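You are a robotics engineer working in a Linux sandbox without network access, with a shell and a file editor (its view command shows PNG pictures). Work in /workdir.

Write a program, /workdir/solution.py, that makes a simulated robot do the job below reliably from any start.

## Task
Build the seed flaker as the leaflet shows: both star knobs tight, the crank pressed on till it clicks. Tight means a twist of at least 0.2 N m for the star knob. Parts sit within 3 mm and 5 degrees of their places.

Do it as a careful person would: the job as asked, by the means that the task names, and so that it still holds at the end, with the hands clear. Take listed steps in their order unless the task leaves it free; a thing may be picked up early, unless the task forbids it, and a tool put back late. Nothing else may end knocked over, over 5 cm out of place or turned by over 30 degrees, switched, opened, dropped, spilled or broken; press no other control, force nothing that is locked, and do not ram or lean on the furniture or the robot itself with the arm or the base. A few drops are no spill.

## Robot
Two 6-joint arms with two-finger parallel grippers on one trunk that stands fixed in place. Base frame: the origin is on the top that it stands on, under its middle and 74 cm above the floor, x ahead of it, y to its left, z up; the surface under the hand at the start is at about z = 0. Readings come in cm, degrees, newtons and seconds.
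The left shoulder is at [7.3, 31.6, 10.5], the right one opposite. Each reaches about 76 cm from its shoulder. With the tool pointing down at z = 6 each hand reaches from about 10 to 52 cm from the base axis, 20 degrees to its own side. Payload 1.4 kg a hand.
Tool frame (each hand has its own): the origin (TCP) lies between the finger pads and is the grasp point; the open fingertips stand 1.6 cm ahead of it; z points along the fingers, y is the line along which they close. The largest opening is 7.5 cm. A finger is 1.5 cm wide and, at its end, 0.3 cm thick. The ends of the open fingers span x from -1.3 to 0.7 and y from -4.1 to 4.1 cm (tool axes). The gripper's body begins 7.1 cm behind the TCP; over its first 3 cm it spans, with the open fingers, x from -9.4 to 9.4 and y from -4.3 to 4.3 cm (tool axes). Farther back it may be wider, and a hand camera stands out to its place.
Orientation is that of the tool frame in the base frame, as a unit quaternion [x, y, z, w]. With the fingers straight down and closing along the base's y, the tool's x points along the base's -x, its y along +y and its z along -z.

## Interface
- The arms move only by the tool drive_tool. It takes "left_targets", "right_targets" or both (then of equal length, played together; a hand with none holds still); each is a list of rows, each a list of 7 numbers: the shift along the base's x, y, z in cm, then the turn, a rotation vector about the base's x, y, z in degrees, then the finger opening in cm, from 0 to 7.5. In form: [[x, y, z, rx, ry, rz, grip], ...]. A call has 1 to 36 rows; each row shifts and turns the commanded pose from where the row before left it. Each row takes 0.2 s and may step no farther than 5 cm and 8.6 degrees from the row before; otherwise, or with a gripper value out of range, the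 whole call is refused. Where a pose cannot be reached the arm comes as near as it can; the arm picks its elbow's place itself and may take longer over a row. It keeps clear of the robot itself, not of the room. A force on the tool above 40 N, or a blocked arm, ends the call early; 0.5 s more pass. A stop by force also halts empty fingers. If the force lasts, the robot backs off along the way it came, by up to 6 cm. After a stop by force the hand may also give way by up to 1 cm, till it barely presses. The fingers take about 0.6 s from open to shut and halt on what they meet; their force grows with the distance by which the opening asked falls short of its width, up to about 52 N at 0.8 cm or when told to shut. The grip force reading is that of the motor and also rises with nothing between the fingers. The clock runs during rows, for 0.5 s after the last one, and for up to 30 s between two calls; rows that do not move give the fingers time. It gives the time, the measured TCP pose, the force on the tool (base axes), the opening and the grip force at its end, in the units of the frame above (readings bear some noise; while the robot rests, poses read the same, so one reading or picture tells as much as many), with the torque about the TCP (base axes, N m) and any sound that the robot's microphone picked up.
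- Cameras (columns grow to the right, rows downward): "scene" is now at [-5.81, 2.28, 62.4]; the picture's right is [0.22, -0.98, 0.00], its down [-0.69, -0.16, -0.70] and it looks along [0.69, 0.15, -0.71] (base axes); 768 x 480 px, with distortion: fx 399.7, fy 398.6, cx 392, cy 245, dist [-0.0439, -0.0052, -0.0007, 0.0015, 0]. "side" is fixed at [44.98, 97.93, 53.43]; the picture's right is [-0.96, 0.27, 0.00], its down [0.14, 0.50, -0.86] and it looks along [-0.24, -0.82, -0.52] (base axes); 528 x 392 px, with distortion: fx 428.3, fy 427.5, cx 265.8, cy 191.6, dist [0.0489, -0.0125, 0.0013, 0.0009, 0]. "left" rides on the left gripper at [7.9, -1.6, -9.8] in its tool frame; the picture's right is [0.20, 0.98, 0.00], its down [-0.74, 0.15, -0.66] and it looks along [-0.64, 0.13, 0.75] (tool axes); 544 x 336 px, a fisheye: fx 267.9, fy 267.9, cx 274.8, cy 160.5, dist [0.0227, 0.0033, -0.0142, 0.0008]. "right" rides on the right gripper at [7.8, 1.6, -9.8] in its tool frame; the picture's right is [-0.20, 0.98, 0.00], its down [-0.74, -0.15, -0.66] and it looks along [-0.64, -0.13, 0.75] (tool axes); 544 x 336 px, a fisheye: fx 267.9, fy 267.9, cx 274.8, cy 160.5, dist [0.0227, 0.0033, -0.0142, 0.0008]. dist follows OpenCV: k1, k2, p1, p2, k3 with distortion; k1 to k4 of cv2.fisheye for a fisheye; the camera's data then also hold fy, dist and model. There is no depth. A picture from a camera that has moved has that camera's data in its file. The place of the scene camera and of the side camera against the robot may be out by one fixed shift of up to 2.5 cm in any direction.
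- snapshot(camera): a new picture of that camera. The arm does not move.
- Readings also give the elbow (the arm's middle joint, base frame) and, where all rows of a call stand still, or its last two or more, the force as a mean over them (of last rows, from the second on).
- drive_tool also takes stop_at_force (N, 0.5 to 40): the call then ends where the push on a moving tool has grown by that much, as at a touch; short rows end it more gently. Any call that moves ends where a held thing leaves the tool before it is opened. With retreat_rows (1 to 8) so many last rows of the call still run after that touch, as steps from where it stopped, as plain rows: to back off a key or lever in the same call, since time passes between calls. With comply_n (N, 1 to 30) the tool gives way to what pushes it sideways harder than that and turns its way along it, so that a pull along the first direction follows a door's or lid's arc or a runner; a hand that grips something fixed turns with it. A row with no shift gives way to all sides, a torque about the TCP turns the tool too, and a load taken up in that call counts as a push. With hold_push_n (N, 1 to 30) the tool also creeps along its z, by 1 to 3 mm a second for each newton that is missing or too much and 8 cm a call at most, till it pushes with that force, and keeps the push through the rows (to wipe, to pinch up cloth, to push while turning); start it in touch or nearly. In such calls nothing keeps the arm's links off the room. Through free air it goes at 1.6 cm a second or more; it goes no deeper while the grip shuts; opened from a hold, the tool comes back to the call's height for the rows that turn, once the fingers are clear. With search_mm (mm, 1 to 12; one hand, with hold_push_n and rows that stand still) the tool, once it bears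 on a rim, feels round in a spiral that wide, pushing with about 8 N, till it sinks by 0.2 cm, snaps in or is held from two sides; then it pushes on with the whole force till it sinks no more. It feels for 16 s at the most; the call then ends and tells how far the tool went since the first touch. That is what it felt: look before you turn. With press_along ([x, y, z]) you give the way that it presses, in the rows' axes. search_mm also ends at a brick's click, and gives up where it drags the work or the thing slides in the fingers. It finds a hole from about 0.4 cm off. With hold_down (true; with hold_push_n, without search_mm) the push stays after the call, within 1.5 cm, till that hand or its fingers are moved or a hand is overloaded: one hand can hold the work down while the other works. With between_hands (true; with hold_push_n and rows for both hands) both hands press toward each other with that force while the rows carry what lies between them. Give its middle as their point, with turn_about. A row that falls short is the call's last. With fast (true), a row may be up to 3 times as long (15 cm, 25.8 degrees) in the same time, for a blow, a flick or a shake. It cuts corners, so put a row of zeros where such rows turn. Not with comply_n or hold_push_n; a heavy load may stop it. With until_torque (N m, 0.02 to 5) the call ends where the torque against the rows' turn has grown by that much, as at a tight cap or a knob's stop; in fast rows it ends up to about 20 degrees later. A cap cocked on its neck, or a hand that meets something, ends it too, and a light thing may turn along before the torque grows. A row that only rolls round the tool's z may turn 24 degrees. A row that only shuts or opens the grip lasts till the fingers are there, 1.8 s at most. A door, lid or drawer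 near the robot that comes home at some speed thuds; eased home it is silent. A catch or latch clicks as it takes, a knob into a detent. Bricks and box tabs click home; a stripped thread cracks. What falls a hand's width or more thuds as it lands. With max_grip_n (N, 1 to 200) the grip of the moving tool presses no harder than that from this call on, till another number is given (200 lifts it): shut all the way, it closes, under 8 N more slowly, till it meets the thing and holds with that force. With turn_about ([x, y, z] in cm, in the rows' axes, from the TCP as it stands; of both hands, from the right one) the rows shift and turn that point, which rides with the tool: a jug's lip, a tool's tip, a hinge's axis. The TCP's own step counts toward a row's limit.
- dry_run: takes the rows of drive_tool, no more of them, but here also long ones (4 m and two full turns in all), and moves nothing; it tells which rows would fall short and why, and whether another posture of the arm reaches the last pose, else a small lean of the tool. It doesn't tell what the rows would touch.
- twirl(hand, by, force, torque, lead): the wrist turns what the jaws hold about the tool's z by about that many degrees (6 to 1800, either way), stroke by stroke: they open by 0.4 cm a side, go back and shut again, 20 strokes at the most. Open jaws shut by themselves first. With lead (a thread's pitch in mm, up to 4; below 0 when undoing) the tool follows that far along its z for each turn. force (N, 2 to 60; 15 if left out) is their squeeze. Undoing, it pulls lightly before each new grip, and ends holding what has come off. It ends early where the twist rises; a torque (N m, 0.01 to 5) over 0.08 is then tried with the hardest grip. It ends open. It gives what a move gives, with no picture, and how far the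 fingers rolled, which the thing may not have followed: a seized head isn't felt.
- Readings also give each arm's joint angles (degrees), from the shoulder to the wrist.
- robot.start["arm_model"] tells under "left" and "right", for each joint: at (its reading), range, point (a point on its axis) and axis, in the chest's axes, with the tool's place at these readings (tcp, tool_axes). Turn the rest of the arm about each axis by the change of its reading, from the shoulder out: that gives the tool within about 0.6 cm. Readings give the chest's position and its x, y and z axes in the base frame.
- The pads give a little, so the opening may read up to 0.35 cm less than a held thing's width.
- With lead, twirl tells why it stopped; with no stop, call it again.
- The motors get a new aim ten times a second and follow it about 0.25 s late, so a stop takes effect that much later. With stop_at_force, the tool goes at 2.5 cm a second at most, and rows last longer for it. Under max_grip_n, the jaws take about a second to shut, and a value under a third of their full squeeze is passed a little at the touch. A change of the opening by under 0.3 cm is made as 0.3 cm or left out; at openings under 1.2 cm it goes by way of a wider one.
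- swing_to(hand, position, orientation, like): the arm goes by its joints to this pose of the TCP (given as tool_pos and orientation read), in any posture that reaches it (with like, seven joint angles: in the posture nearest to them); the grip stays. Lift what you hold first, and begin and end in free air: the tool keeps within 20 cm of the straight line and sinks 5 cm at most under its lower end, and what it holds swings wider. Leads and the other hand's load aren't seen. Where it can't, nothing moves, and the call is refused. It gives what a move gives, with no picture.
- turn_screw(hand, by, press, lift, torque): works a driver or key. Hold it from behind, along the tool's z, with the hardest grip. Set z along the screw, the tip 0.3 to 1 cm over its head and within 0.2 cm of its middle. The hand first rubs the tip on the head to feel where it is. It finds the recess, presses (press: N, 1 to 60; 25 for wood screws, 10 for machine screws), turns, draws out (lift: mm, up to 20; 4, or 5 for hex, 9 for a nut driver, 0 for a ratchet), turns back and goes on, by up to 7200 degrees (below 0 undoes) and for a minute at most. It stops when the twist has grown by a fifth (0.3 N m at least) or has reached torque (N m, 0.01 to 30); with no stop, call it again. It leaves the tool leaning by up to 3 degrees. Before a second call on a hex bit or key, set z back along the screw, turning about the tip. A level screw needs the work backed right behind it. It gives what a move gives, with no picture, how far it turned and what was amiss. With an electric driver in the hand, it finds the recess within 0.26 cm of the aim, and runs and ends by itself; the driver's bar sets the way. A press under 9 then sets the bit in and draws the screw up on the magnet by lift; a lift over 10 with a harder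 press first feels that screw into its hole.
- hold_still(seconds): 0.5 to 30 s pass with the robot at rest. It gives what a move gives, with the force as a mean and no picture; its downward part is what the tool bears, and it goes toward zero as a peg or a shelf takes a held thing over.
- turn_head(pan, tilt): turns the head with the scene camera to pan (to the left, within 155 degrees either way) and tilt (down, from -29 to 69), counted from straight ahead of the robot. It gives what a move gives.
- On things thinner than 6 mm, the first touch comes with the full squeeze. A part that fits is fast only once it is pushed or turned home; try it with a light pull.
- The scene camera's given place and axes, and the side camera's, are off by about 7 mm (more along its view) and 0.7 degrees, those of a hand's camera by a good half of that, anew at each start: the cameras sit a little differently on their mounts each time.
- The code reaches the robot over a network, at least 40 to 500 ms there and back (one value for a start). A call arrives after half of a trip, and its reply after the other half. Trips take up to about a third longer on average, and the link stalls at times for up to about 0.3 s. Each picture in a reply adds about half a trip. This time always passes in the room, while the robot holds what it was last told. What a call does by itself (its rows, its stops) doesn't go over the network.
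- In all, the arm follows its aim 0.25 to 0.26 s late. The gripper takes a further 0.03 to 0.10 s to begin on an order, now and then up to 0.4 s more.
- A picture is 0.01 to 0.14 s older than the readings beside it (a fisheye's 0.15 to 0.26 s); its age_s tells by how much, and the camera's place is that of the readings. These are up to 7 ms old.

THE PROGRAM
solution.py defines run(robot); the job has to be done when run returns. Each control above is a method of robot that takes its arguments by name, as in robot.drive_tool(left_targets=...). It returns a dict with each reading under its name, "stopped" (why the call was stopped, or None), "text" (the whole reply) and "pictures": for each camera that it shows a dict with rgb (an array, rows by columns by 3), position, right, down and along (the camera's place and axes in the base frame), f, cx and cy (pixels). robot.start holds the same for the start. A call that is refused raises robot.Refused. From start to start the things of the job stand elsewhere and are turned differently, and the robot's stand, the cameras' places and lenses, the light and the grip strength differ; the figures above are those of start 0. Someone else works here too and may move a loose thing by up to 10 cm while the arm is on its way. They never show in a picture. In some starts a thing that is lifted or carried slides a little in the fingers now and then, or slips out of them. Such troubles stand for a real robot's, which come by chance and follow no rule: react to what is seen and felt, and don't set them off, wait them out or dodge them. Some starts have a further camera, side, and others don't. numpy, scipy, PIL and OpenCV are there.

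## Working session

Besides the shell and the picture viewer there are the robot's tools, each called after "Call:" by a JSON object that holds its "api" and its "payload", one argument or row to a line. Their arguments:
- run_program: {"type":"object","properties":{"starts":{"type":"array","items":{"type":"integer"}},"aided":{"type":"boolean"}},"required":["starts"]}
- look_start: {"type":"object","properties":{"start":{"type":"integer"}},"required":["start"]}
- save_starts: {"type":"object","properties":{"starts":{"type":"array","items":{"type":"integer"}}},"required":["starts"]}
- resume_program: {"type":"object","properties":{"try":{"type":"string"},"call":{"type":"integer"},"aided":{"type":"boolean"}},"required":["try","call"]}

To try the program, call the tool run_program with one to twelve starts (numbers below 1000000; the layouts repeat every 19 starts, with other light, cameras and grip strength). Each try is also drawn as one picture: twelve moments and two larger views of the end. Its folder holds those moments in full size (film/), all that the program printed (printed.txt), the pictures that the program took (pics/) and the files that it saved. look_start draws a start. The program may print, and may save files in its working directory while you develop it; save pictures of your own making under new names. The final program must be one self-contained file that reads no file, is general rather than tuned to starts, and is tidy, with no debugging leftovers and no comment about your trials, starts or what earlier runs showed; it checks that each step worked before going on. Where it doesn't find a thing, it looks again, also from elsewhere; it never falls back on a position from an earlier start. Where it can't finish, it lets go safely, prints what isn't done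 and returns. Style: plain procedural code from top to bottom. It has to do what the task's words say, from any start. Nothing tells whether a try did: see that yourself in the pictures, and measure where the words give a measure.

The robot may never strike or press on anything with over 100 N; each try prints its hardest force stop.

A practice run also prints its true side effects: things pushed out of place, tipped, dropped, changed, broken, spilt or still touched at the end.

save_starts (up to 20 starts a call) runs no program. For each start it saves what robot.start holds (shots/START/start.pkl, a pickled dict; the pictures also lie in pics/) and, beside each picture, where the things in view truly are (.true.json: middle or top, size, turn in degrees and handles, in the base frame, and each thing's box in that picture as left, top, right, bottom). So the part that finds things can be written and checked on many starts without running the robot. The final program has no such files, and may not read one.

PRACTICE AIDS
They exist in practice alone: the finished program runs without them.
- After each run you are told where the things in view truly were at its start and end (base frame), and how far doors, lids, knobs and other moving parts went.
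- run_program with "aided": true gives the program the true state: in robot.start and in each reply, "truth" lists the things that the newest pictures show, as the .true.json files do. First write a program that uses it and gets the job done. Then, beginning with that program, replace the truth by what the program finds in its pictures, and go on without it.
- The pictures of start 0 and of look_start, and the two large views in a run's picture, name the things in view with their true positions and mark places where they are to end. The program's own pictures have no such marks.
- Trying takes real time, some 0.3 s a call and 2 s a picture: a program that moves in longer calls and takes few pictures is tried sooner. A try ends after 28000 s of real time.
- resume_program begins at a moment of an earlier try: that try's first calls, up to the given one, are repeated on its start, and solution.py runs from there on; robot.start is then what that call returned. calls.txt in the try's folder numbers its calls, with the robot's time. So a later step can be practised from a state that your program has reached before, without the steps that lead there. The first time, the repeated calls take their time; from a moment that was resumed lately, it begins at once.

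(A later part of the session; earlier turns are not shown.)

```bash
cd /workdir; ls; wc -l src/*.py; cat mk lg; cat src/10_geometry.py src/20_shapes.py
```

```text
__pycache__
ba.py
ba1.pkl
ba_f.py
ba_p.py
ba_q.py
ba_r.py
build.py
cal.py
crop.py
dbg.py
dev.py
dims_lin.pkl
dims_sq.pkl
exp.py
fing.pkl
fing.py
flaker.py
geo.py
harness.py
kin.py
leaf.py
lg
mk
models.py
mont.py
old
pics
plan_test.py
runs
shots
show.py
solution.py
src
start0
t1.py
t2.py
t3.py
t4.py
t5.py
t6.py
t7.py
t8.py
t9.py
v
vis.py
  101 src/10_geometry.py
  293 src/20_shapes.py
  226 src/30_state.py
  495 src/40_vision.py
  214 src/50_motion.py
  105 src/60_looking.py
  135 src/70_places.py
  240 src/80_handling.py
   56 src/85_foot.py
   64 src/86_knob.py
    5 src/87_crank.py
    3 src/90_job.py
 1937 total
#!/bin/bash
# usage: mk run checkpoint 'code'  -> writes solution.py, prints the call number
cd /workdir; python3 build.py
d=$(ls -d runs/$1*|head -1)
cat > solution.py <<F
import sys;sys.path.insert(0,'/workdir')
import harness,flaker as F,dbg,time,pickle,traceback
from flaker import *
def run(robot):
    r=harness.attach(robot,F,resume='/workdir/$d/ck_$2.pkl')
    def go(*names):
        for n in names: fit(n);r.check(n)
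    try:
        $3
    except Exception: print(traceback.format_exc().replace('  File "/workdir/flaker.py", ','')[-700:])
F
python3 -c "import pickle,flaker;print('$d',pickle.load(open('$d/ck_$2.pkl','rb'))[0])"
#!/bin/bash
# usage: lg run [from] [to]
awk -v a=${2:-0} -v b=${3:-99999} '$1>=a && $1<=b' /workdir/runs/$1*/log.txt | sed "s/drive_tool {'\(.\)[a-z]*_targets': /\1/;s/np.True_/Y/g;s/np.False_/N/g" | grep -v "^[0-9]* {" | awk '/^[0-9]+     /{printf " |%s", substr($0,index($0,$2));next}{printf "\n%s",$0}END{print ""}' | sed 's/  */ /g' | cut -c1-${W:-260}
"""Build the seed flaker as its leaflet shows.

The parts are found by their colours and edges. One Kalman filter holds the poses of all parts
together with the errors of the arms and cameras, and every picture refines it. Each part is picked,
measured in the hand, lined up over its place under both hand cameras, put in and checked.
Lengths are in cm and angles in degrees; poses are 4 x 4 matrices.
"""
from itertools import product
from types import SimpleNamespace

import cv2
import numpy as np
from numpy.linalg import inv, norm
from scipy.sparse.csgraph import dijkstra
from scipy.spatial import ConvexHull

HANDS = ("left", "right")
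RAD = np.pi / 180
UP = np.array([0.0, 0.0, 1.0])
WORLD = SimpleNamespace()


def log(*words):
    pass


class Trouble(Exception):
    """A step did not work."""


# ---------------------------------------------------------------------------------------- geometry

def frame(shift=(0, 0, 0), turn=(0, 0, 0)):
    """The pose with that shift and that rotation vector or matrix."""
    T = np.eye(4)
    T[:3, 3] = shift
    T[:3, :3] = turn if np.ndim(turn) == 2 else cv2.Rodrigues(np.asarray(turn, float) * RAD)[0]
    return T


def at(x=0, y=0, z=0, yaw=0):
    return frame((x, y, z), (0, 0, yaw))


def turned(x=0, y=0, z=0):
    return frame(turn=(x, y, z))


def turn_of(T):
    R = T[:3, :3]
    half = np.array([R[2, 1] - R[1, 2], R[0, 2] - R[2, 0], R[1, 0] - R[0, 1]]) / 2
    if np.trace(R) > 2.9:
        return half * (1 + half @ half / 6) / RAD
    return cv2.Rodrigues(R)[0].ravel() / RAD


def twist(six):
    return frame(six[:3], six[3:])


def twist_of(T):
    return np.concatenate([T[:3, 3], turn_of(T)])


def yaw_of(T):
    return np.arctan2(T[1, 0], T[0, 0]) / RAD


def wrapped(angle, period=360):
    return (angle + period / 2) % period - period / 2


def heading(angle):
    return np.array([np.cos(angle * RAD), np.sin(angle * RAD), 0])


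def bearing(vector):
    return np.arctan2(vector[1], vector[0]) / RAD


def apply(T, points):
    return np.asarray(points) @ T[:3, :3].T + T[:3, 3]


def adjoint(T):
    """Carries a small twist in the frame T over to the frame that T is given in."""
    x, y, z = T[:3, 3] * RAD
    A = np.zeros((6, 6))
    A[:3, :3] = A[3:, 3:] = T[:3, :3]
    A[:3, 3:] = np.array([[0, -z, y], [z, 0, -x], [-y, x, 0]]) @ T[:3, :3]
    return A


def between(A, B, share):
    R = frame(turn=turn_of(B @ inv(A)) * share)[:3, :3] @ A[:3, :3]
    return frame(A[:3, 3] + (B[:3, 3] - A[:3, 3]) * share, R)


def tool_at(point, azimuth=0, tilt=0, lean=0):
    """A tool pose that points down, tilted forward about its closing line and leant sideways."""
    return at(*point, azimuth) @ turned(x=lean) @ turned(y=180 - tilt)
# ------------------------------------------------------------------------------------------ shapes
# A shape has sharp edges (rows of point, direction and share of the edge), cones whose outline
# depends on the view, and convex solids with a colour each.

ALONG_X, ALONG_Y = turned(y=90), turned(x=-90)
FOOT_TOP, SLOT_FLOOR, SIDE_TOP, AXLE_HEIGHT, PLATE_TOP, STUD_TIP = 2.6, 1.0, 12.5, 9.05, 13.5, 14.2
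SIDE_X, NOTCH_Y, GROOVE_Y = 4.0, 1.65, 3.92


def new_shape():
    return {"edges": [np.zeros((0, 7))], "cones": [], "solids": [], "colours": []}


def line(a, b, step=0.4):
    a, b = np.array(a, float), np.array(b, float)
    n = max(1, int(norm(b - a) / step))
    rows = np.empty((n, 7))
    rows[:, :3] = a + (b - a) * (np.arange(n)[:, None] + 0.5) / n
    rows[:, 3:6], rows[:, 6] = (b - a) / norm(b - a), 1 / n
    return rows


def ring(T, radius, first=0, span=360):
    n = int(max(span / 30, radius * span * RAD / 0.4))
    a = (first + span * (np.arange(n) + 0.5) / n) * RAD
    c, s = np.cos(a), np.sin(a)
    return np.c_[apply(T, np.c_[radius * c, radius * s, 0 * a]), np.c_[-s, c, 0 * a] @ T[:3, :3].T,
                 np.full(n, span / 90 / n)]


def corners(xs, ys, zs):
    return np.array(list(product(xs, ys, zs)), float)


def add_solid(shape, points, colour):
    shape["solids"].append(np.array(points, float))
    shape["colours"].append(colour)


def add_path(shape, points, closed=True, step=0.4):
    ends = list(points[1:]) + list(points[:1] if closed else [])
    shape["edges"] += [line(a, b, step) for a, b in zip(points, ends)]


def add_rectangle(shape, xs, ys, z, step=0.4):
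    add_path(shape, corners(xs, ys, [z])[[0, 1, 3, 2]], step=step)


def add_box(shape, xs, ys, zs, colour, step=0.4):
    for z in zs:
        add_rectangle(shape, xs, ys, z, step)
    shape["edges"] += [line((x, y, zs[0]), (x, y, zs[1]), step) for x in xs for y in ys]
    add_solid(shape, corners(xs, ys, zs), colour)


def add_lathe(shape, T, profile, rims, colour):
    """A turned body about the z of T; profile is (z, radius) pairs, rims picks the sharp ones."""
    circle = np.array([heading(a) for a in range(0, 360, 24)])
    shape["edges"] += [ring(T @ at(z=profile[i][0]), profile[i][1]) for i in rims]
    for (z0, r0), (z1, r1) in zip(profile, profile[1:]):
        shape["cones"].append((T, z0, r0, z1, r1))
        add_solid(shape, apply(T, np.vstack([circle * r0 + z0 * UP, circle * r1 + z1 * UP])), colour)


def add_rounded_rims(shape, a, b, radius, heights):
    for z, s in product(heights, (-1, 1)):
        shape["edges"] += [line((radius - a, s * b, z), (a - radius, s * b, z), 0.55),
                           line((s * a, radius - b, z), (s * a, b - radius, z), 0.55),
                           ring(at(s * (a - radius), s * (b - radius), z), radius, 90 - 90 * s, 90),
                           ring(at(-s * (a - radius), s * (b - radius), z), radius, 180 - 90 * s, 90)]


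def distinct(rows, grain=0.001):
    return rows[np.unique((rows / grain).round() + 0.0, axis=0, return_index=True)[1]]


def finished(shape, rests=(), period=360):
    """Adds what the searches and the clearance checks need; period is the symmetry about z."""
    faces, points, spots, tints = [], [], [], []
    for solid, colour in zip(shape["solids"], shape["colours"]):
        planes = distinct(ConvexHull(solid).equations)
        faces.append(distinct(np.vstack([planes, np.c_[np.eye(3), -solid.max(0)], np.c_[-np.eye(3), solid.min(0)]])))
        touching = (np.abs(solid @ planes[:, :3].T + planes[:, 3]) < 0.01).astype(int)
        for i, j in zip(*np.nonzero(np.triu(touching @ touching.T >= 2, 1))):
            if norm(solid[i] - solid[j]) > 1.2:
                points.append(line(solid[i], solid[j], 0.7)[:, :3])
        points.append(solid)
        inner = (solid + (solid.mean(0) - solid) * 0.4)[::max(1, len(solid) // 7)]
        spots += list(inner)
        tints += [colour] * len(inner)
    points = distinct(np.vstack(points), 0.25)
    middle = (points.min(0) + points.max(0)) / 2
    keep = [i for i, tint in enumerate(tints) if tint]
    keep = keep[::1 + len(keep) // 32]
    shape.update(edges=np.vstack(shape["edges"]), planes=np.vstack(faces), points=points,
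                 starts=np.cumsum([0] + [len(f) for f in faces[:-1]]), middle=middle,
                 radius=norm(points - middle, axis=1).max(), spots=np.array(spots)[keep],
                 tints=[tints[i] for i in keep], rests=list(rests) or [np.eye(4)], period=period)
    return shape


def foot_shape():
    """Its label is on the face towards -y."""
    shape = new_shape()
    add_rounded_rims(shape, 7.48, 6.48, 0.8, (0, FOOT_TOP))
    for s in (-1, 1):
        for z in (SLOT_FLOOR, FOOT_TOP):
            add_rectangle(shape, (s * SIDE_X - 0.76, s * SIDE_X + 0.76), (-4.86, 4.86), z, 0.5)
        add_solid(shape, np.vstack([corners((-7.45, 7.45), (s * 4.86, s * 5.9), (0, FOOT_TOP)),
                                    corners((-6.9, 6.9), [s * 6.45], (0, FOOT_TOP))]), "green")
        add_solid(shape, corners((s * 4.76, s * 7.45), (-5.5, 5.5), (0, FOOT_TOP)), "green")
    add_solid(shape, corners((-3.24, 3.24), (-5.5, 5.5), (0, FOOT_TOP)), "green")
    add_solid(shape, corners((-7, 7), (-6, 6), (0, SLOT_FLOOR)), None)
    return finished(shape, period=180)


def side_shape():
    """Its grooves are in the face towards +x."""
    shape = new_shape()
    t, w, h, notch, floor, deep = 0.7, 4.79, 11.5, 7.55, 5.5, 0.25
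    n0, n1, g0, g1 = NOTCH_Y - 0.55, NOTCH_Y + 0.55, GROOVE_Y - 0.26, GROOVE_Y + 0.26
    add_rectangle(shape, (-t, t), (-n0, n0), h, 0.45)
    for s in (-1, 1):
        add_path(shape, [(-t, s * 2.4, 0), (-t, s * w, 0), (t, s * w, 0), (t, s * 2.4, 0)], False, 0.35)
        add_path(shape, [(x, s * y, h) for x, y in ((-t, n1), (t, n1), (t, g0), (deep, g0), (deep, g1),
                                                    (t, g1), (t, w), (-t, w))])
        add_rectangle(shape, (-t, t), (s * n0, s * n1), notch, 0.5)
        add_path(shape, [(t, s * y, z) for y, z in ((g0, h), (g0, floor), (g1, floor), (g1, h))], False, 0.6)
        for x, (y, z) in product((-t, t), ((w, 0), (n0, notch), (n1, notch))):
            shape["edges"].append(line((x, s * y, z), (x, s * y, h), 0.55))
        for x, ys in ((t, (n1, g0)), (deep, (n1, w)), (t, (g1, w))):
            add_solid(shape, corners((-t, x), s * np.array(ys), (floor - 1, h)), "wood" if x == deep else None)
    for y, zs in ((w, (0, floor)), (g0, (floor - 1, notch)), (n0, (notch - 1, h))):
        add_solid(shape, corners((-t, t), (-y, y), zs), "wood")
    add_lathe(shape, at(), [(h, 0.26), (13.15, 0.26)], [], None)
    return finished(shape)


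def roller_shape(end):
    """Its axis is x, and its shaft ends at -5.2 and at end."""
    shape = new_shape()
    add_lathe(shape, ALONG_X, [(-3.14, 1.59), (3.14, 1.59)], [0, 1], "steel")
    add_lathe(shape, ALONG_X, [(-5.2, 0.47), (-3.14, 0.47)], [0], "steel")
    add_lathe(shape, ALONG_X, [(3.14, 0.47), (end, 0.47)], [1], "steel")
    return finished(shape, [at(z=1.6)], 360 if end > 5.2 else 180)


def block_shape():
    shape = new_shape()
    add_box(shape, (-0.69, 0.69), (-0.49, 0.49), (0, 3), "brass", 0.25)
    for s in (-1, 1):
        add_box(shape, (s * 0.79, s * 1.03), (-0.785, 0.785), (1.48, 3), "brass", 0.25)
    return finished(shape, period=180)


def panel_shape():
    shape = new_shape()
    add_box(shape, (-3.7, 3.7), (-0.2, 0.2), (0, 6), "cream", 0.35)
    shape["edges"] = [rows[(rows[:, 2] > 0) | (np.abs(rows[:, 0]) > 2.4)] for rows in shape["edges"]]
    return finished(shape, period=180)


def top_shape():
    shape = new_shape()
    add_rounded_rims(shape, 5.2, 4.8, 0.45, (0, 1))
    shape["edges"] += [ring(at(z=1), 1.65), ring(at(-SIDE_X, 0, 1), 0.355), ring(at(SIDE_X, 0, 1), 0.355)]
    for s in (-1, 1):
        add_solid(shape, corners((s * 1.65, s * 5.15), (-4.65, 4.65), (0, 1)), "wood")
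        add_solid(shape, corners((-5.05, 5.05), (s * 1.65, s * 4.75), (0, 1)), "wood")
    return finished(shape, [at(z=1), at()], 180)


def knob_shape():
    shape = new_shape()
    add_lathe(shape, at(), [(0, 1.24), (1.6, 1.32)], [0, 1], "red")
    shape["edges"].append(ring(at(z=1.6), 0.28))
    return finished(shape, period=0)


def crank_shape():
    """The origin is the mouth of its bore, x runs into the bore and y along the arm."""
    shape = new_shape()
    add_lathe(shape, ALONG_X, [(0, 1.09), (1.55, 1.09)], [0, 1], "steel")
    shape["edges"].append(ring(ALONG_X, 0.56))
    shape["edges"] += [line((x, -0.4, z), (x, 5.8, z)) for x in (1.55, 2.04) for z in (-0.9, 0.9)]
    add_solid(shape, corners((1.55, 2.04), (-0.9, 6.3), (-0.9, 0.9)), None)
    add_lathe(shape, at(y=5.47) @ ALONG_X, [(2.2, 0.8), (3.0, 1.03), (4.75, 1.03), (5.55, 0.74)], [3], "wood")
    return finished(shape, [at(z=1.08)])


def drawer_shape():
    """The origin is at the bottom of the front plate's back, and y runs to the rear."""
    shape = new_shape()
    a, length, h, wall = 3.2, 9.58, 3.37, 0.34
    add_box(shape, (-4, 4), (-0.6, 0), (0, 3.6), "wood")
    for x, front, rear, z in ((a, 0, length, 0), (a, 0, length, h), (a - wall, 0.4, length - wall, h)):
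        add_path(shape, [(-x, front, z), (-x, rear, z), (x, rear, z), (x, front, z)], False, 0.5)
    for s in (-1, 1):
        shape["edges"].append(line((s * a, length, 0), (s * a, length, h)))
        add_solid(shape, corners((s * (a - wall), s * a), (0, length), (0, h)), "wood")
    add_solid(shape, corners((-a, a), (length - wall, length), (0, h)), "wood")
    add_solid(shape, corners((-a, a), (0, length), (0, wall)), "wood")
    add_lathe(shape, at(z=2.02) @ ALONG_Y, [(-2.2, 0.6), (-0.6, 0.66)], [0], None)
    return finished(shape)


def hopper_shape():
    shape = new_shape()
    add_lathe(shape, at(), [(0, 1.6), (2.95, 2.15), (5.1, 3.56), (7, 3.52)], [0, 3], "copper")
    return finished(shape, period=0)


def lid_shape():
    shape = new_shape()
    add_lathe(shape, at(), [(0.69, 3.7), (1.2, 3.7)], [0, 1], "wood")
    add_lathe(shape, at(), [(1.2, 0.91), (3.4, 0.91)], [1], "wood")
    return finished(shape, period=0)


def finger_shape(s):
    """One finger of a shut gripper in the tool's frame; s tells on which side of y it is."""
    shape = new_shape()
    tip, far_tip, far_root, root, nail, knee, shoulder = np.array([
        (0.56, -0.03, 1.55), (-0.64, -0.04, 1.33), (-4.87, 0.21, -3.32), (0.66, 0.33, -5.22),
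        (0.63, 0.28, 1.57), (0.63, 0.76, -1.12), (0.66, 2.03, -4.22)]) * (1, s, 1)
    add_path(shape, [root, tip, far_tip, far_root], False, 0.25)
    add_path(shape, [nail, knee, shoulder], False, 0.2)
    add_solid(shape, [tip, far_tip, far_root, root, nail, knee], None)
    add_solid(shape, [knee, shoulder, far_root, root], None)
    add_solid(shape, np.vstack([corners((-6.6, 1.1), (s * 0.2, s * 2.9), (-7.1, -6.0)),
                                [shoulder, far_root]]), None)
    return finished(shape)


def palm_shape():
    shape = new_shape()
    add_solid(shape, corners((-9.4, 2.0), (-4.5, 4.5), (-13.5, -7.1)), None)
    add_solid(shape, corners((1.0, 10.0), (-4.0, 4.0), (-13.5, -7.1)), None)
    return finished(shape)


SHAPES = {"foot": foot_shape(), "side": side_shape(), "long": roller_shape(8.0), "short": roller_shape(5.2),
          "block": block_shape(), "panel": panel_shape(), "top": top_shape(), "knob": knob_shape(),
          "crank": crank_shape(), "drawer": drawer_shape(), "hopper": hopper_shape(), "lid": lid_shape()}
FINGERS, PALM = {s: finger_shape(s) for s in (-1, 1)}, palm_shape()
PARTS = ("foot", "knob 1", "knob 2", "hopper", "side 1", "side 2", "top", "drawer", "lid", "block 1", "block 2",
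         "block 3", "block 4", "long roller", "short roller", "crank", "panel 1", "panel 2")


def kind_of(name):
    return name.split()[0]


def shape_of(name):
    return SHAPES[kind_of(name)]


def outline(shape, eye):
    """The sharp edges and the outlines of the round faces, as seen from eye."""
    rows = [shape["edges"]]
    for T, z0, r0, z1, r1 in shape["cones"]:
        x, y, z = (eye - T[:3, 3]) @ T[:3, :3]
        cosine = (r0 + (z - z0) * (r1 - r0) / (z1 - z0)) / (np.hypot(x, y) + 1e-9)
        for s in (-1, 1) if abs(cosine) < 1 else ():
            out = heading(bearing((x, y)) + s * np.arccos(cosine) / RAD)
            rows.append(line(*apply(T, [out * r0 + z0 * UP, out * r1 + z1 * UP]), 0.35))
    return np.vstack(rows)


def distance_to(shape, points):
    """How far the points lie outside the shape at least; below zero inside it."""
    heights = shape["planes"][:, :3] @ points.T + shape["planes"][:, 3:]
    return np.maximum.reduceat(heights, shape["starts"]).min(0)


def gap(a, Ta, b, Tb):
    """About how far two shapes are apart."""
    apart = norm(apply(Ta, a["middle"]) - apply(Tb, b["middle"])) - a["radius"] - b["radius"]
    if apart > 2:
        return apart
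    T = inv(Ta) @ Tb
    return min(distance_to(a, apply(T, b["points"])).min(), distance_to(b, apply(inv(T), a["points"])).min())


def behind(shape, points, eye, grow):
    """Which points the shape, grown by so much, hides from eye."""
    planes, starts = shape["planes"], shape["starts"]
    here = planes[:, :3] @ points.T + (planes[:, 3:] - grow)
    there = (planes[:, :3] @ eye + planes[:, 3] - grow)[:, None]
    cross = here / np.where(np.abs(here - there) < 1e-9, 1e-9, here - there)
    enter = np.maximum.reduceat(np.where(here > 0, np.where(there > 0, 2, cross), 0), starts)
    leave = np.minimum.reduceat(np.where((here <= 0) & (there > 0), cross, 1), starts)
    return (enter < leave).any(0)
```

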